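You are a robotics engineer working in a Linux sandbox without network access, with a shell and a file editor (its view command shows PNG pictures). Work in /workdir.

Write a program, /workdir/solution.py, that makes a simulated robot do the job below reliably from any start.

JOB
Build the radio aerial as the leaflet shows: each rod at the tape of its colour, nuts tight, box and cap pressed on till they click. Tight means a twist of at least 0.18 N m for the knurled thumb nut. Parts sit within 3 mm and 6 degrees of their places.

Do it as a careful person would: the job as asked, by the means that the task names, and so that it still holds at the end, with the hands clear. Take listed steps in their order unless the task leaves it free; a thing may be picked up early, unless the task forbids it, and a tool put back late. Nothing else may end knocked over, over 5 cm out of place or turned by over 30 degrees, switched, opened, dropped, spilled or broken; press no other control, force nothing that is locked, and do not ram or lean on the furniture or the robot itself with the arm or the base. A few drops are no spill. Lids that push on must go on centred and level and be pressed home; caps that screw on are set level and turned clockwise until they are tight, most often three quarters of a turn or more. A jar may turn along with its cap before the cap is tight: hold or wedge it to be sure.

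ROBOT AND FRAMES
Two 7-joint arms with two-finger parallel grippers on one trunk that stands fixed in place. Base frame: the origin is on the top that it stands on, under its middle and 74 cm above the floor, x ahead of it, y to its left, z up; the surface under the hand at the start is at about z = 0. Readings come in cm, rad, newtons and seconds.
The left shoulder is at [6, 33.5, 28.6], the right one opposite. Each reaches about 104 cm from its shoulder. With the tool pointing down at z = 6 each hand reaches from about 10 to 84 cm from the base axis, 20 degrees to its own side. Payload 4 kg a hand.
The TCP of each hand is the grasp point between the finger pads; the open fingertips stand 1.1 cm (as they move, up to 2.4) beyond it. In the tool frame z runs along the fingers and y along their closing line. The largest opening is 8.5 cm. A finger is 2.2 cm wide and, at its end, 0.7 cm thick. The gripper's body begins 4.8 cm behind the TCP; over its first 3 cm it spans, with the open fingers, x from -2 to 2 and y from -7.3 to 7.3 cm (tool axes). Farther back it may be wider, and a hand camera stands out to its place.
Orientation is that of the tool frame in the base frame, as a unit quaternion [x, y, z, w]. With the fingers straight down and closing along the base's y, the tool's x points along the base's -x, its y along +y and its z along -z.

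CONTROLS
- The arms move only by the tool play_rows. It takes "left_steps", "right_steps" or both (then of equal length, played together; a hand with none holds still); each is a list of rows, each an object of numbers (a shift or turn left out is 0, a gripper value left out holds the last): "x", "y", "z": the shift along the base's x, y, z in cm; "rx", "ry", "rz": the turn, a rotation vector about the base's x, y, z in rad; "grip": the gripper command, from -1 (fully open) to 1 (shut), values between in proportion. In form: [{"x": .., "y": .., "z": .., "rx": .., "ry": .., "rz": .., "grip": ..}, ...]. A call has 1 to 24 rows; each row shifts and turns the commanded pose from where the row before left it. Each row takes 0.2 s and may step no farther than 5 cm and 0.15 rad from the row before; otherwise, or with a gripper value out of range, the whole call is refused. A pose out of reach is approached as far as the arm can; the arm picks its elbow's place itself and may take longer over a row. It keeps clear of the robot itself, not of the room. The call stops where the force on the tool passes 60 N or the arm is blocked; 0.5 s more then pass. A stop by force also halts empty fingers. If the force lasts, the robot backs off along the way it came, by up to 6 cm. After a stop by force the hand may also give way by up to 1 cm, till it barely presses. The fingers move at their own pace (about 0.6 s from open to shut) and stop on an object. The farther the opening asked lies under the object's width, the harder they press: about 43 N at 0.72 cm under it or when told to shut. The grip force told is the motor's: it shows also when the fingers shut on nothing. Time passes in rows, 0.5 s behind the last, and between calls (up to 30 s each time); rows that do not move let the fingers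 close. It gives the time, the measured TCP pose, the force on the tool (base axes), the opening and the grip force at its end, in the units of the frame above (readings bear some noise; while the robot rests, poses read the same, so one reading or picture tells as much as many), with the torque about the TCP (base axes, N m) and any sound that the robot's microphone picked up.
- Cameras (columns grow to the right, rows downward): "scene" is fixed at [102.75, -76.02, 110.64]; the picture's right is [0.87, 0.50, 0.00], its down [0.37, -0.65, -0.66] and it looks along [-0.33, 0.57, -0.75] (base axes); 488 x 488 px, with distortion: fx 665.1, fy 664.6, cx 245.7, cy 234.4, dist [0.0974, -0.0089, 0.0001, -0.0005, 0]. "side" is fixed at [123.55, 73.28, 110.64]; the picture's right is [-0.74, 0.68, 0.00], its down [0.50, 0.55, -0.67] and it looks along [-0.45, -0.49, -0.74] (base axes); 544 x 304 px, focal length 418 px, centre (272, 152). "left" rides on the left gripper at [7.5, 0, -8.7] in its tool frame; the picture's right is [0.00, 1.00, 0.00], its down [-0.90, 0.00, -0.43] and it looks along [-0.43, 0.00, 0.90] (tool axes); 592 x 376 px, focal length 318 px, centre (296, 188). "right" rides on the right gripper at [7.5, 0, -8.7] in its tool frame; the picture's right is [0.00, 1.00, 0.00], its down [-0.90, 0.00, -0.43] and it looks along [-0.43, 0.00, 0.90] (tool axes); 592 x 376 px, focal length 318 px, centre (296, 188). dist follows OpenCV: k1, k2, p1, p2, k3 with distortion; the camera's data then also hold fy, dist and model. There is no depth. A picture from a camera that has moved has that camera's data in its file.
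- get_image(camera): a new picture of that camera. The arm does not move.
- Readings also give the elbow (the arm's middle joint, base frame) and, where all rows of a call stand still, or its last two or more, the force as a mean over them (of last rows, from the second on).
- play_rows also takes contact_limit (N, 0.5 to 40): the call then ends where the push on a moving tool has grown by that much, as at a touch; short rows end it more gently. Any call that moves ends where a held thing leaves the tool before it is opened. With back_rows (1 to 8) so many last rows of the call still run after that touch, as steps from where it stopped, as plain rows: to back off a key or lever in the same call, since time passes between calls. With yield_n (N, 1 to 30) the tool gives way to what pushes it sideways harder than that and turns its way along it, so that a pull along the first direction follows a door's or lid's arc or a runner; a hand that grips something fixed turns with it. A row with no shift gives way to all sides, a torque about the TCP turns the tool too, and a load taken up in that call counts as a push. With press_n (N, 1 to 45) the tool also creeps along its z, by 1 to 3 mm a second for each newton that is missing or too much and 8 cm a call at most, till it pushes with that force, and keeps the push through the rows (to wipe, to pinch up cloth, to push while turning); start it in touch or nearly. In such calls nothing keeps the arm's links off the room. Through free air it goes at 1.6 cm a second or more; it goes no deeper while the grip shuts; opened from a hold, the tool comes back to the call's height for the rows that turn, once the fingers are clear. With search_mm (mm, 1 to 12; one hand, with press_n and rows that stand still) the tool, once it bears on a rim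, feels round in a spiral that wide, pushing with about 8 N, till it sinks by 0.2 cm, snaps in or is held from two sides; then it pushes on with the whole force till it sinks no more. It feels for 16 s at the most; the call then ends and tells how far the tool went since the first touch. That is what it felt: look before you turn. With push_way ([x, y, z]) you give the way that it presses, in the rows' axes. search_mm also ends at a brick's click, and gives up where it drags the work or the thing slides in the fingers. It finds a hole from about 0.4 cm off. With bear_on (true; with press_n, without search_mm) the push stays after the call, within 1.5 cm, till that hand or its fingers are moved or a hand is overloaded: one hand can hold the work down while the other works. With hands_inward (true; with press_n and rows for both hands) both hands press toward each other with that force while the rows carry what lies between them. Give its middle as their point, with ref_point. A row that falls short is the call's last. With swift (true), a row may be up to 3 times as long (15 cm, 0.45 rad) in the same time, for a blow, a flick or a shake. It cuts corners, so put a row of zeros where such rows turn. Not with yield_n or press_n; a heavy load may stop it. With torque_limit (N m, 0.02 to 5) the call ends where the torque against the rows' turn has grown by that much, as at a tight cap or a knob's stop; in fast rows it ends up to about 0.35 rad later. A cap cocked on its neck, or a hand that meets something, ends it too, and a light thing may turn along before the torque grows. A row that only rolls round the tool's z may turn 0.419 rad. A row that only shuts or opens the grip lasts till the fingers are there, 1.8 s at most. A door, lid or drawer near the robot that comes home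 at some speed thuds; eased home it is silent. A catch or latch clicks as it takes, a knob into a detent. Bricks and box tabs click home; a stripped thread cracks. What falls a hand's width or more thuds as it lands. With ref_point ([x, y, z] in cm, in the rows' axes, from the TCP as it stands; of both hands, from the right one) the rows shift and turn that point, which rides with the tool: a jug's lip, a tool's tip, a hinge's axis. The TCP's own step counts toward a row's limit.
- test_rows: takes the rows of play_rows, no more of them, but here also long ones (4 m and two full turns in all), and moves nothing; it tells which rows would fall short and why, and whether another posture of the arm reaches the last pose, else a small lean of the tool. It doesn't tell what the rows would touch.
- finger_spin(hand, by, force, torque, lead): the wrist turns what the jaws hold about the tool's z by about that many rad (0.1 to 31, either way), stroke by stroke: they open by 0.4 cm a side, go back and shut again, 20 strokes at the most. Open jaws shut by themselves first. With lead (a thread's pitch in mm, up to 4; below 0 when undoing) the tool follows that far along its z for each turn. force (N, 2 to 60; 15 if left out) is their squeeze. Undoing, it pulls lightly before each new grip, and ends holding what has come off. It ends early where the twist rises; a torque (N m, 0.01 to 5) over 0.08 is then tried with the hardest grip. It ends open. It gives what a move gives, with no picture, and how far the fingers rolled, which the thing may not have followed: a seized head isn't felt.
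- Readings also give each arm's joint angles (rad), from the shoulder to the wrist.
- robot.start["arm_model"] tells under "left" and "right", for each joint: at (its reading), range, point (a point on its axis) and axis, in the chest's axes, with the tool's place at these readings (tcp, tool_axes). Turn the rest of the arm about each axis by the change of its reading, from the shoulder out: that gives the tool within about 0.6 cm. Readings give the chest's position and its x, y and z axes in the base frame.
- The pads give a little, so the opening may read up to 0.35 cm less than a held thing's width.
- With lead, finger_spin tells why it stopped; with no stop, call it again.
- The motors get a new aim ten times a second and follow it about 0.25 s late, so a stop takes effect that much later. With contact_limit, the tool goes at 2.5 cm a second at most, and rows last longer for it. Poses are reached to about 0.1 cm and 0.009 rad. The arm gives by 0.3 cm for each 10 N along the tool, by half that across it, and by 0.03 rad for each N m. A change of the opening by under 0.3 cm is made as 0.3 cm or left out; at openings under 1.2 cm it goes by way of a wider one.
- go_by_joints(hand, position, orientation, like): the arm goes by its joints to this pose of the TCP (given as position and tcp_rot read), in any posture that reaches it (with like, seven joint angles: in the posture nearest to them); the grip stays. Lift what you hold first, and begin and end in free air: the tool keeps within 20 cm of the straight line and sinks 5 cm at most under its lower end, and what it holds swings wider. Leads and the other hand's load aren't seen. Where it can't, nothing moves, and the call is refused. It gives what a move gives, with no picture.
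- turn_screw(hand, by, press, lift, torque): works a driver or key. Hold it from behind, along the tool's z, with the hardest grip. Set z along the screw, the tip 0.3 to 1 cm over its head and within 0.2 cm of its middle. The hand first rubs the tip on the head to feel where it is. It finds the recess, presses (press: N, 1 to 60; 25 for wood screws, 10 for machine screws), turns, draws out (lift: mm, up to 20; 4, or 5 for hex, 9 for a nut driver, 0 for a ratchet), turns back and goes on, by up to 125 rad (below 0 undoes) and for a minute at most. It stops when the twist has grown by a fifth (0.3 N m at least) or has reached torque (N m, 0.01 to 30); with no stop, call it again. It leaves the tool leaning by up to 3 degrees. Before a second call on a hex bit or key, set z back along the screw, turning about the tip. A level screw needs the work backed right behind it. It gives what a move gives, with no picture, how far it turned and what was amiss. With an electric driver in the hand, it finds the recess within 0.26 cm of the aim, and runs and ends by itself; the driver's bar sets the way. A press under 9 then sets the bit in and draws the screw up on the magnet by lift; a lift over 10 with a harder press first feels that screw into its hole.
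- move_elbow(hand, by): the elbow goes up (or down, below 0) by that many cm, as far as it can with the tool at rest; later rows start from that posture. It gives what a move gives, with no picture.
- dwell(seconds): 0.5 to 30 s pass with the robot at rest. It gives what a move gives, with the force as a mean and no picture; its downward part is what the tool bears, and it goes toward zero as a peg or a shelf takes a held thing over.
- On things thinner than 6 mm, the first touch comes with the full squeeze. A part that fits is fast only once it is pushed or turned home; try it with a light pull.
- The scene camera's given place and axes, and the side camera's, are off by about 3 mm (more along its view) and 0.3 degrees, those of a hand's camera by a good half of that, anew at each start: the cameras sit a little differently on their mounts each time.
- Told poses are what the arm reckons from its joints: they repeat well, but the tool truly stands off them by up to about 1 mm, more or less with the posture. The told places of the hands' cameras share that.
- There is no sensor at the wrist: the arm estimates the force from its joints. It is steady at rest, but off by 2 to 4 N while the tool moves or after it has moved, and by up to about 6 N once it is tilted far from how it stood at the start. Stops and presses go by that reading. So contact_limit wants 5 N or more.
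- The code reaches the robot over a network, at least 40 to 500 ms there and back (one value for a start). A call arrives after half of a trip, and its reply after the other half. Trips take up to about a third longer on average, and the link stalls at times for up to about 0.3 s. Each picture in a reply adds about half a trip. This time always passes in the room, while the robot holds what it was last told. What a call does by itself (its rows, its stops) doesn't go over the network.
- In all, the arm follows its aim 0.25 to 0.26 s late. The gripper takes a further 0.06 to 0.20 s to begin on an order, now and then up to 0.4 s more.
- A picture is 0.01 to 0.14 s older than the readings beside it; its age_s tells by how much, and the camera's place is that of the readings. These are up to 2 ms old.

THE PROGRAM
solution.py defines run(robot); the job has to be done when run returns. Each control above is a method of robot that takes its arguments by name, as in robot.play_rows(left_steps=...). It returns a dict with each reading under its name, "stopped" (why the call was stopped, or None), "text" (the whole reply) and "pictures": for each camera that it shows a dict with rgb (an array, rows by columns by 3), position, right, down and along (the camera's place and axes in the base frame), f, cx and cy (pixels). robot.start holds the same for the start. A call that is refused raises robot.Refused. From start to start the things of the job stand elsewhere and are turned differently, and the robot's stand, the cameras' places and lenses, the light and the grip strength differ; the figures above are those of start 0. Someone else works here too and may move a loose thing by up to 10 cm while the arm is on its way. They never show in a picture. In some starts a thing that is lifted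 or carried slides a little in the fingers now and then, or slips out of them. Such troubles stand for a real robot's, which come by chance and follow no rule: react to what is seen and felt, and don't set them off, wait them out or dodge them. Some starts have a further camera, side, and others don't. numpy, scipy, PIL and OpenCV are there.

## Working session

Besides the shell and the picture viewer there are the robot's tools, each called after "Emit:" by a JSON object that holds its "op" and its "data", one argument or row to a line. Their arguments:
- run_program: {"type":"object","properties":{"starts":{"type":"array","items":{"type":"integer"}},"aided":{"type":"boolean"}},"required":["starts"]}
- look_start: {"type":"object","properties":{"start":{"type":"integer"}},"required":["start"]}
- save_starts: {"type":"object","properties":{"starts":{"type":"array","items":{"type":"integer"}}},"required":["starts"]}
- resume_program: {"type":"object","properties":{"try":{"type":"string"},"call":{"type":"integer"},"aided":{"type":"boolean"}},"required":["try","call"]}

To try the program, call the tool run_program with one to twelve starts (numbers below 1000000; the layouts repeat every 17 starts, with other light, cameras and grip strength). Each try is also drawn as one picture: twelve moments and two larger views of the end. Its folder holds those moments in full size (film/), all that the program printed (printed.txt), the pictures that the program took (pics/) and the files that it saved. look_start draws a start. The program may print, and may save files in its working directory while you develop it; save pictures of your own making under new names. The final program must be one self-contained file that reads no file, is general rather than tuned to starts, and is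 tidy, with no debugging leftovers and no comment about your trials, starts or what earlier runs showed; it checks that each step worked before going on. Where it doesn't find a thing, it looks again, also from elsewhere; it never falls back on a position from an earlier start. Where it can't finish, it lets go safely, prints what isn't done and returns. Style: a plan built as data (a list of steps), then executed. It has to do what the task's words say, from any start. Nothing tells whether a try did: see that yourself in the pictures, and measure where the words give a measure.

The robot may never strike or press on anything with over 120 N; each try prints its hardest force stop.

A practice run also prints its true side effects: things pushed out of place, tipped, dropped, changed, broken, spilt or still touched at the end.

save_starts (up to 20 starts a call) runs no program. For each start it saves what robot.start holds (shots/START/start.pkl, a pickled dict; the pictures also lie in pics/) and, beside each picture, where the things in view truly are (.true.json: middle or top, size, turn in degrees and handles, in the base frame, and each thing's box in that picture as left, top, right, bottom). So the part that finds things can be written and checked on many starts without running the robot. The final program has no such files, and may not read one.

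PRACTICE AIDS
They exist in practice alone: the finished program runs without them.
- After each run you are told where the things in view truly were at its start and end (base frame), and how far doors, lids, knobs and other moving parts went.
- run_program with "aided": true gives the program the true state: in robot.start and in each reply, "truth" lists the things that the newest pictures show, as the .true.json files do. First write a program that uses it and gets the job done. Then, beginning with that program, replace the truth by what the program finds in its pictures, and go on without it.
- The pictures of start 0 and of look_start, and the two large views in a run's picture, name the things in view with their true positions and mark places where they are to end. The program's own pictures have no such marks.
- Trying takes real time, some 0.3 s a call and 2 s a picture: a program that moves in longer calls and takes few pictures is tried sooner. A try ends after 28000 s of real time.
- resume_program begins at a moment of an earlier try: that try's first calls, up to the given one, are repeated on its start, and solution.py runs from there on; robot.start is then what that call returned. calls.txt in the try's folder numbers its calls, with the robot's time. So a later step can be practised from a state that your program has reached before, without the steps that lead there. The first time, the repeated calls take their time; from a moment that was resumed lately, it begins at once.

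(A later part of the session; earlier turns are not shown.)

```bash
cd /workdir && cat src/45_parts.py src/50_arm.py
```

```text
# ---------------------------------------------------------------- finding the parts

def ground(boom, points):
    """The height of what lies under these points: the board or the table."""
    return np.where((np.abs(apply(inverse(boom), points)[..., :2]) < BOARD_HALF).all(-1), BOARD_TOP, 0.0)


def set_down(kind, T, boom):
    """The pose raised or lowered till the part touches the ground."""
    points = apply(T, kind.shape.points)
    return shift(z=np.max(ground(boom, points) - points[:, 2])) @ T


def grounded(kind, T, boom, eye):
    """The pose moved along the line of sight till the part touches the ground."""
    sight = T[:3, 3] - eye
    return at(T, T[:3, 3] + sight * (set_down(kind, T, boom)[2, 3] - T[2, 3]) / min(sight[2], -1))


def board_edge(boom, place):
    """How far a place lies outside the board (below 0: inside), and the way out over the nearest edge."""
    local = apply(inverse(boom), place)[:2]
    outside = np.abs(local) - BOARD_HALF
    axis = int(np.argmax(outside))
    return outside[axis], boom[:3, axis] * np.sign(local[axis])


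def blur(image, sigma):
    small = max(1, int(sigma / 3))
    size = image.shape[1::-1]
    image = cv2.resize(image.astype(np.float32), None, fx=1 / small, fy=1 / small, interpolation=cv2.INTER_AREA)
    return cv2.resize(cv2.GaussianBlur(image, (0, 0), sigma / small), size, interpolation=cv2.INTER_LINEAR)


def hull(mask):
    filled = np.zeros(mask.shape, np.uint8)
    if mask.any():
        cv2.fillConvexPoly(filled, cv2.convexHull(cv2.findNonZero(mask)), 1)
    return filled > 0


class Colours:
    """How much each pixel stands out from the board or the table as dark, grey, gold or orange."""

    def __init__(self, view, boom, known):
        columns, rows = ((np.arange(n) - c) / f for n, c, f in zip(view.size, view.centre, view.focal))
        camera = inverse(boom) @ view.pose
        rays = (grid(columns, rows, 1) @ camera[:3, :3].T).astype(np.float32)
        reach = (0.5 - camera[2, 3]) / np.minimum(rays[..., 2], -1e-3)
        x, y = (camera[i, 3] + reach * rays[..., i] for i in (0, 1))
        outside = np.maximum(np.abs(x) - BOARD_HALF[0], np.abs(y) - BOARD_HALF[1])
        self.open = ~view.cover(known + view.blinds, 3) & (y > -BOARD_HALF[1] - 4) & (reach < 80) & (outside < 35)
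        self.scale = view.focal[0] / (camera[2, 3] + 2)
        light = np.log(cv2.GaussianBlur(view.rgb, (0, 0), 0.8) + 12)
        warmth = light[..., 0] - light[..., 2]
        hue = (light[..., 1] - light[..., 2]) / np.maximum(warmth, 0.1)
        dark, grey, warm = np.ones((3,) + x.shape, np.float32)
        table = (outside > 0.8) & ((light @ (-0.5, 1, -0.5) > 0.01) | (light.min(-1) > 5.5))
        top, floor = outside < 0, 0
        for zone, mine, dim in ((outside < -0.6, outside < 0.8, 0.05), (table, outside > -0.6, 0.45)):
            change = light - self.background(light, zone & self.open)
            brighter, warmer, pinker = change.mean(-1), change[..., 0] - change[..., 2], blur(change @ (0.5, -1, 0.5), 1.2)
            plain = zone & self.open & (norm(change) < 0.25) & (light.mean(-1) > floor)
            floor = np.median(light[plain][::7].mean(-1)) if plain.any() else 0
            top |= plain
            darker = ramp(brighter, -dim, -dim - 0.2) * (0.2 + 0.8 * ramp(pinker, 0.01, 0.03))     # a shadow keeps its hue
            paler = ramp(pinker, 0.02, 0.07) * ramp(brighter, -0.7, -0.45) if zone is table else ramp(brighter + warmer, 0.1, 0.35)
            for found, value in ((dark, darker), (grey, paler), (warm, ramp(warmth, 0.35, 0.6) * ramp(warmer, 0.15, 0.45))):
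                found[mine] = np.minimum(found, value)[mine]
        self.open &= hull(cv2.morphologyEx(top.astype(np.uint8), cv2.MORPH_OPEN, disc(7)))
        dark, grey = dark * (1 - warm), grey * ramp(warmth, 0.8, 0.6)
        self.maps = {"dark": np.maximum(dark, 0.7 * grey), "grey": np.maximum(grey, 0.5 * dark),     # both shine or lie in shade
                     "gold": warm * ramp(hue, 0.55, 0.7), "orange": warm * ramp(hue, 0.8, 0.6)}

    def background(self, light, zone):
        if zone.sum() < 200:
            return light
        back = np.median(light[zone][::7], axis=0)
        for sigma, tolerance in ((8, 0.9), (4, 0.45), (2.5, 0.3)):
            change = light - back
            weight = zone * np.exp(-(np.square(norm(change)) + np.square(change @ (2.5, -5, 2.5))) / tolerance ** 2)
            back = ((blur(light * weight[..., None], sigma * self.scale) + 0.01 * back)
                    / (blur(weight, sigma * self.scale)[..., None] + 0.01))
        return back

    def spots(self, kind, taken):
        """Pixels where a patch of this kind's colour and size stands by itself, the clearest first."""
        patch, size = self.maps[kind.colour] * self.open * ~taken, np.mean(kind.size) * self.scale
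        score = blur(patch, 0.25 * size) - 1.1 * blur(patch, 0.9 * size)
        rows, columns = np.nonzero((score > 0.25) & (score >= cv2.dilate(score, np.ones((int(size),) * 2))))
        return sorted(zip(score[rows, columns], zip(columns, rows)), reverse=True)

    def fill(self, kind, mask):
        """How much of a part's patch has its colour."""
        inside = mask & self.open
        return float(self.maps[kind.colour][inside].sum() / max(inside.sum(), 0.5 * mask.sum(), 1))


def rests(kind):
    """The ways that a part can lie flat, upright first."""
    yaws = np.arange(0, 2 * np.pi, np.pi / 10)
    if kind.round:
        return [np.eye(4), turn(np.pi * X)] + [turn(a * Z) @ turn(np.pi / 2 * X) for a in yaws]
    level = [turn(a * Z) @ T for T in (np.eye(4), turn(np.pi * X))[:1 if kind is BOX else 2] for a in yaws[:10]]
    return level + [turn(a * Z) @ turn(np.pi / 2 * axis) for axis in (X, Y) for a in yaws]


def flattened(kind, T):
    """The nearest way of lying flat."""
    up = T[2, :3]
    if kind.round and abs(up[2]) < 0.7:
        face = up * (1, 1, 0)
    else:
        axis = 2 if kind.round else np.argmax(np.abs(up))
        face = np.eye(3)[axis] * np.sign(up[axis])
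    return at(turn(swing(T[:3, :3] @ face, Z)) @ T, T[:3, 3])


def merit(found):
    return found.length * (found.share - CHANCE) * found.odds


def rank(found):
    """Of two poses that fit about equally well, the upright one is the likelier."""
    return merit(found) * (1.15 if tilt(found.pose) < 0.7 else 1)


def fit_part(kind, T, views, boom, blinds, reaches=(3, 3, 2, 2)):
    """A loose part's pose; it is taken to lie flat on the ground unless the pictures clearly speak against it."""
    free = fit(kind.shape, T, views, (1, 1, 0.2, 0.12, 0.12, 0.3), blinds, reaches, axes=np.eye(4))
    level = flattened(kind, free.pose)
    flat = fit(kind.shape, grounded(kind, level, boom, views[0].eye), views, (1, 1, 0.02, 0.003, 0.003, 0.3),
               blinds, (3, 2, 2), axes=np.eye(4))
    on_edge = -0.6 < board_edge(boom, free.pose[:3, 3])[0] < kind.shape.radius
    lean, dropped = norm(rotvec(level @ inverse(free.pose))), grounded(kind, free.pose, boom, views[0].eye)
    near_ground = abs(dropped[2, 3] - free.pose[2, 3]) < 0.7
    if merit(flat) > merit(free) * (0.6 if lean < 0.1 and near_ground else 0.97 if on_edge else 0.85):
        return flat
    return Fit(dropped, free.share, free.length) if near_ground else Fit(free.pose, free.share, free.length, 0.6)


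def around(T, far, angle):
    """Poses close by, from which a fit may find a better match."""
    return ([shift(*(side * far * way)) @ T for way in (X, Y) for side in (-1, 1)]
            + [at(turn(side * angle * way) @ T, T[:3, 3]) for way in (X, Y, Z) for side in (-1, 1)])


def search_part(kind, view, pixel, boom, blinds, leaning=False):
    """Tries the ways that a part can lie near this pixel, and gives the one that fits best."""
    middle = view.at_height(pixel, 2.0)
    scale = view.scale(middle)
    slack = 1 if scale < 10 else 2
    span = np.arange(-6, 7) * max(1.5, 0.075 * kind.shape.radius * scale)
    offsets = grid(span, span)[..., :2].reshape(-1, 1, 2)
    outside, way_out = board_edge(boom, middle)
    leans = [np.eye(4)]
    if leaning:
        leans += [turn(0.45 * np.array([np.cos(a), np.sin(a), 0])) for a in np.arange(6) * np.pi / 3]
    elif -1.5 < outside < kind.shape.radius + 0.5:
        leans += [turn(0.38 * np.cross(Z, way_out))]
    guesses = []
    for lean, rest in itertools.product(leans, rests(kind)):
        T = set_down(kind, at(lean @ rest, middle), boom)
        T = at(T, view.at_height(pixel, T[2, 3]))
        uv, normal, length = view.trace(kind.shape.outline(apply(inverse(T), view.eye)), T)
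        score = view.support(uv + offsets, normal, length, slack)
        guesses.append((score.max(), at(T, view.at_height(pixel + offsets[score.argmax(), 0], T[2, 3]))))
    guesses.sort(key=lambda guess: -guess[0])
    upright = [T for _, T in guesses if tilt(T) < 0.7][:4]
    others = [T for _, T in guesses if tilt(T) >= 0.7][:5]
    fits = [fit_part(kind, T, [view], boom, blinds) for T in upright + others]
    if scale > 10:
        for start in sorted(fits, key=rank)[-2:]:
            fits += [fit_part(kind, T, [view], boom, blinds) for T in around(start.pose, 0.3, 0.15)]
    return max(fits, key=rank)


def fit_rod(kind, T, views, blinds, loose=1.0):
    """A rod's pose near a guess; its roll shows only at the block, so several are tried."""
    fits = [fit(kind.shape, T @ turn(roll * Y), views, loose * np.array((0.5, 0.5, 0.3, 0.02, 0.2, 0.03)), blinds)
            for roll in (0, -0.3, 0.3, -0.7, 0.7, np.pi / 2)]
    found = max(fits, key=merit)
    return found if found.pose[2, 2] > 0 else Fit(found.pose @ turn(np.pi * Y), found.share, found.length)


def search_rod(kind, view, hidden, blinds):
    """Looks for the rod's two coloured tips, and fits it between them."""
    tints = tint(cv2.GaussianBlur(view.rgb, (0, 0), 1))
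    likeness = tints @ (TINTS[kind.colour] / norm(TINTS[kind.colour]))
    patch = (likeness > 0.33) & (likeness > 0.9 * norm(tints)) & ~hidden
    _, _, stats, centres = cv2.connectedComponentsWithStats(patch.astype(np.uint8))
    tips = [centre for centre, area in zip(centres[1:], stats[1:, cv2.CC_STAT_AREA])
            if 0.8 < area / view.scale(view.at_height(centre, 2.5)) ** 2 < 7]
    fits = []
    for pair in itertools.combinations(tips[:12], 2):
        apart = norm(view.at_height(pair[0], 0) - view.at_height(pair[1], 0))
        height = view.eye[2] * (1 - (kind.size[1] - 3.1) / apart)
        if -0.5 < height < 9:
            for slope in (0, -2, 2, -4, 4):
                a, b = (view.at_height(tip, max(height + end * slope, 0.5)) for tip, end in zip(pair, (-1, 1)))
                along = (b - a) / norm(b - a)
                across = np.cross(along, Z) / norm(np.cross(along, Z))
                guess = pose(np.column_stack([across, along, np.cross(across, along)]), (a + b) / 2)
                fits.append(fit_rod(kind, guess, [view], blinds, 2))
                if fits[-1].share > 0.6:
                    break
    return max(fits, key=merit, default=None)


# ---------------------------------------------------------------- the arms

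DOWN = pose(np.diag([-1.0, 1.0, -1.0]))
UPPER_ARM, FOREARM, WRIST = 42.1, 31.4, 30.95
WIDEST = 8.5
TOUCH = 6.0     # N


class Trouble(Exception):
    """Something did not go as meant; the step is taken up anew."""


def tool_at(stance):
    """A stance is the tool's place, its lean from straight down (a rotation vector) and its twist."""
    return at(turn(stance[3:6]) @ turn(stance[6] * Z) @ DOWN, stance[:3])


def stances_between(a, b, stride):
    count = int(np.ceil(max(norm(b[:3] - a[:3]) / stride, (norm(b[3:6] - a[3:6]) + abs(b[6] - a[6])) / 0.14, 1e-6)))
    return list(np.linspace(a, b, count + 1)[1:])


def rows_along(stances):
    tools = [tool_at(stance) for stance in stances]
    return [dict(zip(("x", "y", "z", "rx", "ry", "rz"), map(float, [*(b - a)[:3, 3], *rotvec(b @ inverse(a))])))
            for a, b in zip(tools, tools[1:])]


class Arm:
    """One arm with its hand and camera. The readings are shared between the arms."""

    def __init__(self, robot, name, readings):
        self.robot, self.name, self.readings = robot, name, readings
        self.side = 1 if name == "left" else -1
        self.shoulder = np.add(readings["chest position"], readings["arm_model"][name]["point"][1])
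        self.sounds = []
        self.held = None                    # the part in the hand
        self.grasp = None                   # the tool's pose in that part's frame
        self.camera_error = np.eye(4)
        self.offset = np.zeros(3)           # from the TCP's reading to its place as the camera's data give it
        self.calibrate(readings["pictures"][name])

    @property
    def tool(self):
        return pose(Rotation.from_quat(self.readings[self.name + "_tcp_rot"]).as_matrix(),
                    self.readings[self.name + "_position"] + self.offset)

    @property
    def opening(self):
        return round(float(np.clip(self.readings[self.name + "_gripper_width"], 0, WIDEST)), 1)

    def calibrate(self, picture):
        """Finds how the camera truly sits on the hand, from where it sees the finger pads."""
        view = View(picture)
        T, pads = view.pose @ inverse(MOUNT), make_pads(self.readings[self.name + "_gripper_width"])
        fits = [fit(pads, at(T, T[:3, 3] + view.pose[:3, :3] @ start), [view], (0.15, 0.15, 0.3, 0.002, 0.002, 0.002),
                    reaches=(6, 4, 3, 2, 2), prior=T, axes=view.pose)
                for start in itertools.product((-0.2, 0, 0.2), (-0.15, 0.15), (-0.8, -0.4, 0, 0.4, 0.8))]
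        best = max(fits, key=lambda f: f.share)
        if best.share > 0.7:
            self.camera_error = inverse(T) @ best.pose
        self.take(picture)

    def take(self, picture):
        T = View(picture).pose @ inverse(MOUNT)
        self.offset = T[:3, 3] - self.readings[self.name + "_position"]
        self.view = View(picture, T @ inverse(self.camera_error) @ inverse(T), [(make_hand(self.opening, False), T)])
        self.view.tool = T
        return self.view

    def picture(self):
        return self.robot.get_image(camera=self.name)["pictures"][self.name]

    def look(self):
        return self.take(self.picture())

    def call(self, control, **arguments):
        reply = getattr(self.robot, control)(**arguments)
        self.readings.update(reply)
        if reply.get("heard"):
            self.sounds.append(str(reply["heard"]))
        return reply["stopped"]

    def play(self, rows, **arguments):
        """Plays any number of rows, and tells why they were stopped, if they were."""
        for first in range(0, len(rows), 24):
            stopped = self.call("play_rows", **{self.name + "_steps": rows[first:first + 24]}, **arguments)
            if stopped:
                return stopped
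        return None

    def set_opening(self, opening):
        if opening == 0 or abs(opening - self.opening) > 0.25:
            self.play([{"grip": float(np.clip(1 - 2 * opening / WIDEST, -1, 1))}])

    def wrist(self, T):
        return T[:3, 3] - WRIST * T[:3, 2] - self.shoulder

    def stance(self, T, wound=2.75):
        """The stance for a tool pose; of the twists that give it, the one nearest to being so far wound."""
        lean = swing(-Z, T[:3, 2])
        level = turn(-lean) @ T @ DOWN
        middle = np.arctan2(*self.wrist(T)[1::-1]) + self.side * wound
        return np.array([*T[:3, 3], *lean, middle + wrap(np.arctan2(level[1, 0], level[0, 0]) - middle)])

    def now(self):
        return self.stance(self.tool, np.pi - self.readings[self.name + "_joint angles"][6])

    def elbow(self, T):
        wrist = self.wrist(T)
        far = norm(wrist)
        along = (UPPER_ARM ** 2 - FOREARM ** 2 + far ** 2) / (2 * far)
        up = Z - wrist * wrist[2] / far ** 2
        return wrist * along / far + up / norm(up) * np.sqrt(max(UPPER_ARM ** 2 - along ** 2, 0))

    def reaches(self, T, spare=0.0):
        """Whether the arm gets there with its elbow up, in front of its shoulder and away from its joints' ends."""
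        wrist = self.wrist(T)
        return (27 + spare < norm(wrist) < 72.3 - spare and norm(wrist[:2]) > 23 + spare and wrist[0] > -3
                and angle(wrist - self.elbow(T), T[:3, 2]) < 1.95)

    def twists_to(self, stance):
        wrist = self.wrist(tool_at(stance))
        return -0.15 < self.side * (stance[6] - np.arctan2(wrist[1], wrist[0])) < 5.5

    def drawn_in(self, stance):
        """The stance moved level, towards or away from the shoulder, till it is in reach."""
        wrist = self.wrist(tool_at(stance))
        flat = norm(wrist[:2])
        change = np.clip(flat, 28, np.sqrt(max(71.5 ** 2 - wrist[2] ** 2, 28 ** 2))) / flat - 1
        return stance + np.pad(wrist[:2] * change, (0, 5))

    def parking(self):
        way = self.side * 0.42
        return tool_at(np.array([*(self.shoulder[:2] + 42 * np.array([np.cos(way), np.sin(way)])), 38, 0, 0, 0, way + self.side * 1.4]))

    @property
    def contorted(self):
        joints = self.readings[self.name + "_joint angles"]
        return joints[1] < 0 or abs(joints[2]) > 1.6

    def straighten(self):
        """At the parking place, takes the usual posture with the elbow up."""
        T = self.parking()
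        self.call("go_by_joints", hand=self.name, position=T[:3, 3].tolist(), like=[-0.42, 0.3, 0, 1.3, 0, 1.5, np.pi - 1.4],
                  orientation=Rotation.from_matrix(T[:3, :3]).as_quat().tolist())

    def can_follow(self, stances):
        path = [self.now()]
        for stance in stances:
            path += list(np.linspace(path[-1], stance, 2 + int(abs(stance[6] - path[-1][6]) / 2))[1:])
        return "fall short" not in self.robot.test_rows(**{self.name + "_steps": rows_along(path)})["text"]

    def follow(self, stances, stride):
        """Goes through free air along these stances, with a halt at each."""
        rows, last = [], self.now()
        for stance in stances:
            if norm(stance - last) > 0.01:
                rows += rows_along([last] + stances_between(last, stance, stride)) + [{}]
                last = stance
        stopped = self.play(rows)
        self.check_hold()
        if stopped or norm(self.tool[:3, 3] - last[:3]) > 1:
            raise Trouble(f"the {self.name} arm did not get to its goal ({stopped or 'out of reach'})")

    def near(self, T):
        stance, now = self.stance(T), self.now()
        stance[6] = now[6] + wrap(stance[6] - now[6])
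        return stance

    def glide(self, T, stride=2.0):
        self.follow([self.near(T)], stride)

    def creep(self, T, stride=0.3):
        """Goes to a pose close by, gently, and stops at a touch. Gives the distance that is left."""
        self.play(rows_along([self.now()] + stances_between(self.now(), self.near(T), stride)), contact_limit=TOUCH)
        self.check_hold()
        return norm(T[:3, 3] - self.tool[:3, 3])

    def check_hold(self):
        if self.held and self.opening < min(self.held.kind.size) - 0.45:
            part, self.held = self.held, None
            raise Trouble(f"the {part.kind.name} slipped out of the fingers")
```

```bash
cd /workdir && cat src/60_bench.py src/70_plan.py
```

```text
# ---------------------------------------------------------------- what is known about the bench

CLOSE = 28      # a look from nearer than this tells for sure how a part lies


class Bench:
    """Where the boom, the leaflet and the parts are."""

    def __init__(self, boom, leaflet):
        self.boom, self.leaflet = boom, leaflet
        self.loose = []
        self.mounted = {}       # by step: the part's pose in the boom's frame

    def aerial(self, without=None):
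        return [(BOOM, self.boom), (CRADLE, self.boom)] + [(step.kind.shape, self.boom @ T) for step, T in self.mounted.items()
                                                           if step is not without]

    def fixtures(self):
        return self.aerial() + [(RACK, self.boom), (LEAFLET, self.leaflet @ shift(y=-0.7) @ LEAFLET_LEAN),
                                (LEAFLET_STAND, self.leaflet), (POSTS, np.eye(4))]

    def blinds(self, part=None):
        """What may hide a part."""
        return self.aerial() + [other.solid for other in self.loose if other is not part and part is not None
                                and norm(other.place - part.place) < other.kind.shape.radius + part.kind.shape.radius + 2]

    def cloud(self, without=None):
        """Points all over what is in the way."""
        things = self.fixtures() + [part.solid for part in self.loose if part is not without]
        return np.vstack([apply(T, shape.skin) for shape, T in things])

    def room(self, shape, T, cloud):
        """How far a shape is from the cloud (2 at most), and how far it is above the ground."""
        local = apply(inverse(T), cloud)
        near = local[((local > shape.bounds[0] - 2) & (local < shape.bounds[1] + 2)).all(1)]
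        points = apply(T, shape.points)
        points = points[points[:, 2] < points[:, 2].min() + BOARD_TOP]
        return shape.distance(near).min(initial=2), np.min(points[:, 2] - ground(self.boom, points))

    def free_spots(self, part):
        """Places on the board with room all round, each with the room that it has."""
        cloud = self.cloud(part)
        cloud = cloud[cloud[:, 2] < 12][::3, :2]
        spots = apply(self.boom, grid(np.arange(-39, 20, 2), np.arange(-12, 12.1, 2), BOARD_TOP).reshape(-1, 3))
        return [(spot, room) for spot in spots if (room := norm(cloud - spot[:2]).min()) > 4]

    def track_boom(self, view, blinds=()):
        """Measures the boom anew, and tells whether the picture bears it out."""
        blinds = self.aerial()[1:] + list(blinds)
        found = fit(BOOM, self.boom, [view], (0.5, 0.5, 0.02, 0.001, 0.001, 0.01), blinds, (4, 3, 2, 2), prior=self.level_boom())
        if found.share < 0.6:
            found = max(found, refit_boom(self.level_boom(), [view], blinds), key=lambda f: f.share)
        if found.share > 0.45 and found.length > 15 * view.scale(apply(self.boom, BOOM_TOP * Z)):
            self.boom = found.pose
            return True
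        return False

    def level_boom(self):
        return shift(*self.boom[:2, 3]) @ turn(np.arctan2(self.boom[1, 0], self.boom[0, 0]) * Z)

    def in_sight(self, kind, T, view, blinds):
        """The share of a part's outline that the picture can show."""
        outline = kind.shape.outline(apply(inverse(T), view.eye))
        return view.shows(apply(T, outline[:, :3]), blinds).mean()

    def credible(self, kind, found, view, colours, blinds):
        """Whether a part's edges and its colour together bear out a fit."""
        if kind.name == "rod":
            return found.share > 0.55 and found.length > 8 * view.scale(found.pose[:3, 3])
        least = 0.6 if kind.round else 0.5 if kind is BOX else 0.43
        fill = colours.fill(kind, view.cover([(kind.shape, found.pose)]))
        return (found.share > least and fill > 0.25 and found.share + 0.7 * fill > least + 0.42
                and self.in_sight(kind, found.pose, view, blinds) > 0.6)

    def refit(self, part, view, colours, thorough):
        """A known part's pose in a new picture, or None if it isn't there."""
        kind, blinds = part.kind, self.blinds(part)
        if kind.name == "rod":
            found = fit_rod(kind, part.pose, [view], blinds)
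        else:
            starts = [part.pose] + (around(part.pose, 0.3, 0.15) if thorough else [])
            found = max((fit_part(kind, T, [view], self.boom, blinds, (5, 4, 3, 2)) for T in starts), key=merit)
            if thorough and (part.seen_from > CLOSE or found.share < 0.5):
                for leaning in (False, True):
                    other = search_part(kind, view, view.project(part.place), self.boom, blinds, leaning)
                    found = max(other, found, key=rank)
                    if found.share > 0.6:
                        break
        return found if self.credible(kind, found, view, colours, blinds) else None

    def update(self, view, target=None, held=()):
        """Checks the known parts against a picture, and takes in those that are new in it."""
        colours = Colours(view, self.boom, self.fixtures() + list(held))
        for part in list(self.loose):
            distance = norm(part.place - view.eye)
            if self.in_sight(part.kind, part.pose, view, self.blinds(part) + list(held)) < (0.45 if part.kind.name == "rod" else 0.75):
                continue
            close = target is not None and norm(part.place - target.place) < 8 and part.seen_from > CLOSE
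            found = self.refit(part, view, colours, part is target or close)
            if found is None:
                if distance < 1.5 * part.seen_from or part is target:
                    self.loose.remove(part)
            elif part is target or distance < 1.2 * part.seen_from:
                part.pose = found.pose
                part.seen_from = distance if part is target or close or distance > CLOSE else part.seen_from
        for kind in RODS.values():
            if all(known.kind is not kind for known in self.loose + list(self.mounted)) and not held:
                hidden = view.cover([self.fixtures()[0]] + self.fixtures()[-3:] + view.blinds, 2)
                found = search_rod(kind, view, hidden, self.aerial())
                if found and found.share > 0.6:
                    self.loose.append(Part(kind, found.pose, norm(found.pose[:3, 3] - view.eye)))
        for kind in (BOX, CAP, NUT, SADDLE):
            for _, pixel in colours.spots(kind, view.cover([part.solid for part in self.loose], 2))[:6]:
                if any(np.min(part.kind.shape.distance(apply(inverse(part.pose), [view.at_height(pixel, 2)]))) < 0.3 for part in self.loose):
                    continue
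                found = search_part(kind, view, np.array(pixel), self.boom, self.aerial())
                place = found.pose[:3, 3]
                if self.credible(kind, found, view, colours, self.aerial()) and all(norm(place - part.place) > 1.4 for part in self.loose):
                    self.loose.append(Part(kind, found.pose, max(norm(place - view.eye), CLOSE + 1)))


# ---------------------------------------------------------------- planning moves

STAND_OFF = 5.5     # the hand halts this far behind a grasp to look once more


@dataclass(eq=False)
class Move:
    """One hand takes a part and sets it somewhere: on its seat if final, else on the board."""
    arm: Arm
    grasp: np.ndarray       # the tool's pose in the part's frame
    width: float
    opening: float
    goal: np.ndarray
    final: bool


def backed_off(T, by):
    return T @ shift(z=-by)


def grasps(kind, T, off_centre):
    """The ways to hold a part that lies so: the tool's pose in its frame, the width held, and a cost."""
    if not kind.round:
        lines = [(side * np.eye(3)[axis], axis) for axis in kind.closing for side in (-1, 1)]
    else:
        level = np.arctan2(T[2, 0], -T[2, 1]) if abs(T[2, 2]) < 0.99 else 0.0
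        lines = [(np.array([np.cos(level + a), np.sin(level + a), 0]), 0) for a in np.arange(12) * np.pi / 6]
    for (closing, axis), pitch in itertools.product(lines, wrap(np.arange(24) * np.pi / 12)):
        way = turn(pitch * closing)[:3, :3] @ -Z
        if (T[:3, :3] @ way)[2] < -0.45:
            width, across = kind.size[axis], np.cross(closing, way)
            for depth, aside in itertools.product(kind.depths, (0, -0.55, 0.55) if off_centre else (0,)):
                place = kind.hold * Z + (depth - fingertip(width)) * way + aside * across
                cost = 0.15 * kind.closing.index(axis) + 0.2 * kind.depths.index(depth) + abs(aside)
                yield pose(np.column_stack([across, closing, way]), place), width, abs(pitch), cost


class Planner:
    """Finds the moves that bring one part nearer to its seat."""

    def __init__(self, bench, arms, active, part):
        self.bench, self.arms, self.active, self.part = bench, arms, active, part
        self.cloud = bench.cloud(part)
        self.tall = self.cloud[self.cloud[:, 2] > 12][::5]
        self.refusals = Counter()       # by arm and finality: the moves that the arm turned out not to reach

    def usable(self, arm, T, above):
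        return arm.reaches(T, 0.4) and arm.reaches(above, 0.2) and arm.twists_to(arm.stance(T))

    def room(self, arm, T, width, opening):
        """The least room that the hand has as it comes in, closes and leaves; below 0 if it can't."""
        least = 2.0
        for hand, back in ((opening, 0), (width, 0), (opening, 1.5), (opening, 3.5), (opening, STAND_OFF)):
            beside, above = self.bench.room(make_hand(round(hand, 1)), backed_off(T, back), self.cloud)
            least = min(least, beside - 0.15)
            if least < 0 or above < 0.18:
                return -1
        forearm = np.linspace(arm.wrist(T), arm.elbow(T), 6) + arm.shoulder
        return least if norm(forearm[:, None] - self.tall).min() > 8 else -1

    def moves(self, source, goals, final):
        """The moves from the source to one of the goals, the best first."""
        heap, rooms, order = [], {}, itertools.count()
        off_centre = source is self.part.pose and not final
        for arm, (grasp, width, pitch, cost) in itertools.product(self.arms, list(grasps(self.part.kind, source, off_centre))):
            pick = source @ grasp
            if (final and pitch > 0.3) or not self.usable(arm, pick, backed_off(pick, STAND_OFF)):
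                continue
            start = arm.stance(pick)
            cost += 1.5 * tilt(pick @ DOWN) + 0.06 * abs(start[6] - arm.now()[6]) + 0.3 * (arm is not self.active)
            for goal in goals:
                put = goal @ grasp
                if put[2, 2] < -0.45 and self.usable(arm, put, shift(z=5) @ put):
                    rolled = abs(arm.stance(put)[6] - start[6]) * (1 if self.part.kind.name == "rod" else 0.08)
                    move = Move(arm, grasp, width, width + 1.6, goal, final)
                    heap.append((cost + (3 if final else 1) * tilt(put @ DOWN) + rolled, next(order), False, move))
        heapq.heapify(heap)
        while heap:
            cost, _, checked, move = heapq.heappop(heap)
            if self.refusals[move.arm, final] >= (5 if final else 12):
                continue
            if checked:
                yield move
                continue
            key = (move.arm, id(move.grasp))
            if key not in rooms:
                rooms[key] = max(((self.room(move.arm, source @ move.grasp, move.width, move.width + gap), gap) for gap in (1.6, 1.0)),
                                 key=lambda found: min(found[0], 0.4) + 0.4 * found[1] * (found[0] >= 0))
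            room, gap = rooms[key]
            if room >= 0 and self.room(move.arm, shift(z=0.15) @ move.goal @ move.grasp, move.width, move.width + 0.9) >= 0:
                move.opening = move.width + gap
                heapq.heappush(heap, (cost + 1.5 * max(0.8 - room, 0) + 0.5 * (1.6 - gap), next(order), True, move))

    def spots(self, source, seat, count):
        """Free places on the way to the seat, some way apart from each other."""
        def detour(entry):
            spot, room = entry
            hands = [arm for arm in self.arms if arm.reaches(at(DOWN, spot + 9 * Z), 2)]
            serves = any(arm.reaches(at(DOWN, seat[:3, 3] + 7 * Z), 0.2) for arm in hands)
            return (0.3 * (norm(spot - source[:3, 3]) + norm(spot - seat[:3, 3])) - 3 * min(room, 9) - 6 * len(hands) + 100 * (not serves)
                    + 2 * max(board_edge(self.bench.boom, spot)[0] + 7, 0))
        chosen = []
        for spot, _ in sorted(self.bench.free_spots(self.part), key=detour):
            if len(chosen) < count and all(norm(spot - other) > 5 for other in chosen):
                chosen.append(spot)
        return chosen

    def lying(self, spot, rest):
        """The part on a spot, resting so, in all its yaws that have room."""
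        kind, boom = self.part.kind, self.bench.boom
        poses = [set_down(kind, at(boom @ turn(yaw * Z) @ rest, spot), boom) for yaw in np.arange(12) * np.pi / 6]
        return [T for T in poses if kind.name != "rod" or (self.bench.room(kind.shape, T, self.cloud)[0] > 1
                                                            and board_edge(boom, apply(T, 8 * Y))[0] < 0 > board_edge(boom, apply(T, -8 * Y))[0])]

    def routes(self, source, seat, stops, spots=None):
        """First moves of the routes that set the part down so many times before its seat."""
        if stops == 0:
            yield from self.moves(source, [seat @ twin for twin in self.part.kind.twins()], True)
            return
        rests = [np.eye(4)] if stops == 1 else [turn(np.pi / 2 * axis) for axis in (X, Y)]
        for spot, rest in itertools.product(spots or self.spots(source, seat, 8 if stops == 1 else 3), rests):
            leads_on = {}
            for move in itertools.islice(self.moves(source, self.lying(spot, rest), False), 6):
                if id(move.goal) not in leads_on:
                    leads_on[id(move.goal)] = any(self.routes(move.goal, seat, stops - 1, [spot]))
                if leads_on[id(move.goal)]:
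                    yield move

    def first_moves(self, seat):
        for stops in range(3):
            yield from self.routes(self.part.pose, seat, stops)

    def resting_places(self, arm):
        """Poses on the board in which the arm can set down the part that it holds."""
        here = arm.tool @ inverse(arm.grasp)
        for spot in self.spots(here, here, 8):
            goals = self.lying(spot, flattened(self.part.kind, inverse(self.bench.boom) @ here))
            for goal in sorted(goals, key=lambda goal: abs(arm.stance(goal @ arm.grasp)[6] - arm.now()[6])):
                T = shift(z=0.8) @ goal @ arm.grasp
                if self.usable(arm, T, shift(z=4) @ T) and self.room(arm, T, arm.opening, arm.opening + 1) >= 0:
                    yield goal

    def moves_aside(self):
        """Moves that set the part down elsewhere as it lies."""
        source = self.part.pose
        rest = flattened(self.part.kind, inverse(self.bench.boom) @ source)
        for spot in self.spots(source, source, 8):
            if norm(spot - source[:3, 3]) > 6:
                yield from itertools.islice(self.moves(source, self.lying(spot, rest), False), 2)


def ways(arm, goal, boom):
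    """Paths of stances to a goal, from the shortest to the most roundabout."""
    start = arm.now()
    yield [goal]
    for height in (12, 15, 19, 25, 34):
        up, down = (arm.drawn_in(np.array([*s[:2], max(s[2], height), *s[3:]])) for s in (start, goal))
        yield [up, down, goal]
        middle = (up + down) / 2
        along = apply(inverse(boom), middle[:3])[0]
        for via in (middle[:2], apply(boom, along * X)[:2], apply(boom, (min(along, -32), 4, 0))[:2]):
            yield [up, arm.drawn_in(np.array([*via, *middle[2:]])), down, goal]


def clear_way(bench, arm, goal):
    """The first path that keeps the hand and its load well clear of everything, or None."""
    cloud, hand = bench.cloud(), make_hand(arm.opening)

    def room(stance):
        T = tool_at(stance)
        rooms = [bench.room(hand, T, cloud)]
        if arm.held:
            rooms.append(bench.room(arm.held.kind.shape, T @ inverse(arm.grasp), cloud))
        return np.min(rooms, axis=0)

    start = arm.now()
    ends = [(stance, room(stance)) for stance in (start, goal)]

    def is_clear(stance):
        need = np.array([1.5, 5.5])
        for end, there in ends:
            need = np.minimum(need, there - 0.2 + 0.5 * max(norm(stance[:2] - end[:2]) - 2.5, 0))
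        return (arm.reaches(tool_at(stance), -0.8) or norm(stance[:2] - start[:2]) < 5) and (room(stance) >= need).all()

    for way in ways(arm, goal, bench.boom):
        if all(is_clear(stance) for a, b in zip([start] + way, way) for stance in stances_between(a, b, 1.5)):
            return way
    return None


def outlooks(bench, arms, liked, points, distance, variety=0):
    """Arms and tool poses from which the hand's camera shows all the points, the handiest first."""
    middle, cloud, found = points.mean(0), bench.cloud(), []
    blinds = bench.fixtures()[-3:] + bench.aerial()[:2] * (distance < 30)
    for arm, yaw, pitch, above in itertools.product(arms, np.arange(12) * np.pi / 6 + 0.2 * variety, (0, 0.22, 0.44, -0.2), (0.08, 0.3)):
        T = turn(yaw * Z) @ turn(pitch * Y) @ DOWN
        T = at(T, middle - apply(T @ MOUNT, distance * np.array([0, -np.sin(above), np.cos(above)])))
        stance = arm.stance(T)
        if arm.reaches(T, 0.5) and arm.twists_to(stance):
            view = arm.view.moved(T @ MOUNT, [(make_hand(WIDEST if distance > 30 else 6.0, False), T)])
            behind = apply(inverse(bench.boom), view.at_height(view.project(middle + (2 * Z - 1.5 * bench.boom[:3, 1])), 0))
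            change = stance - arm.now()
            cost = (0.04 * norm(change[:3]) + 0.25 * abs(change[6]) * (variety == 0) + 0.7 * abs(pitch) + 1.5 * (arm is not liked)
                    + 4 * abs(angle(view.eye - middle, Z) - 0.25) + 0.6 * max(-BOARD_HALF[1] - 4 - behind[1], 0)
                    + np.sin(yaw + 2.4 * variety) * (variety > 0) + 6 * (1 - view.shows(points, blinds, 10).mean()))
            found.append((cost, arm, T))
    for _, arm, T in sorted(found, key=lambda entry: entry[0]):
        beside, above = bench.room(make_hand(WIDEST), T, cloud)
        if beside > 1.5 and above > 6:
            yield arm, T
```

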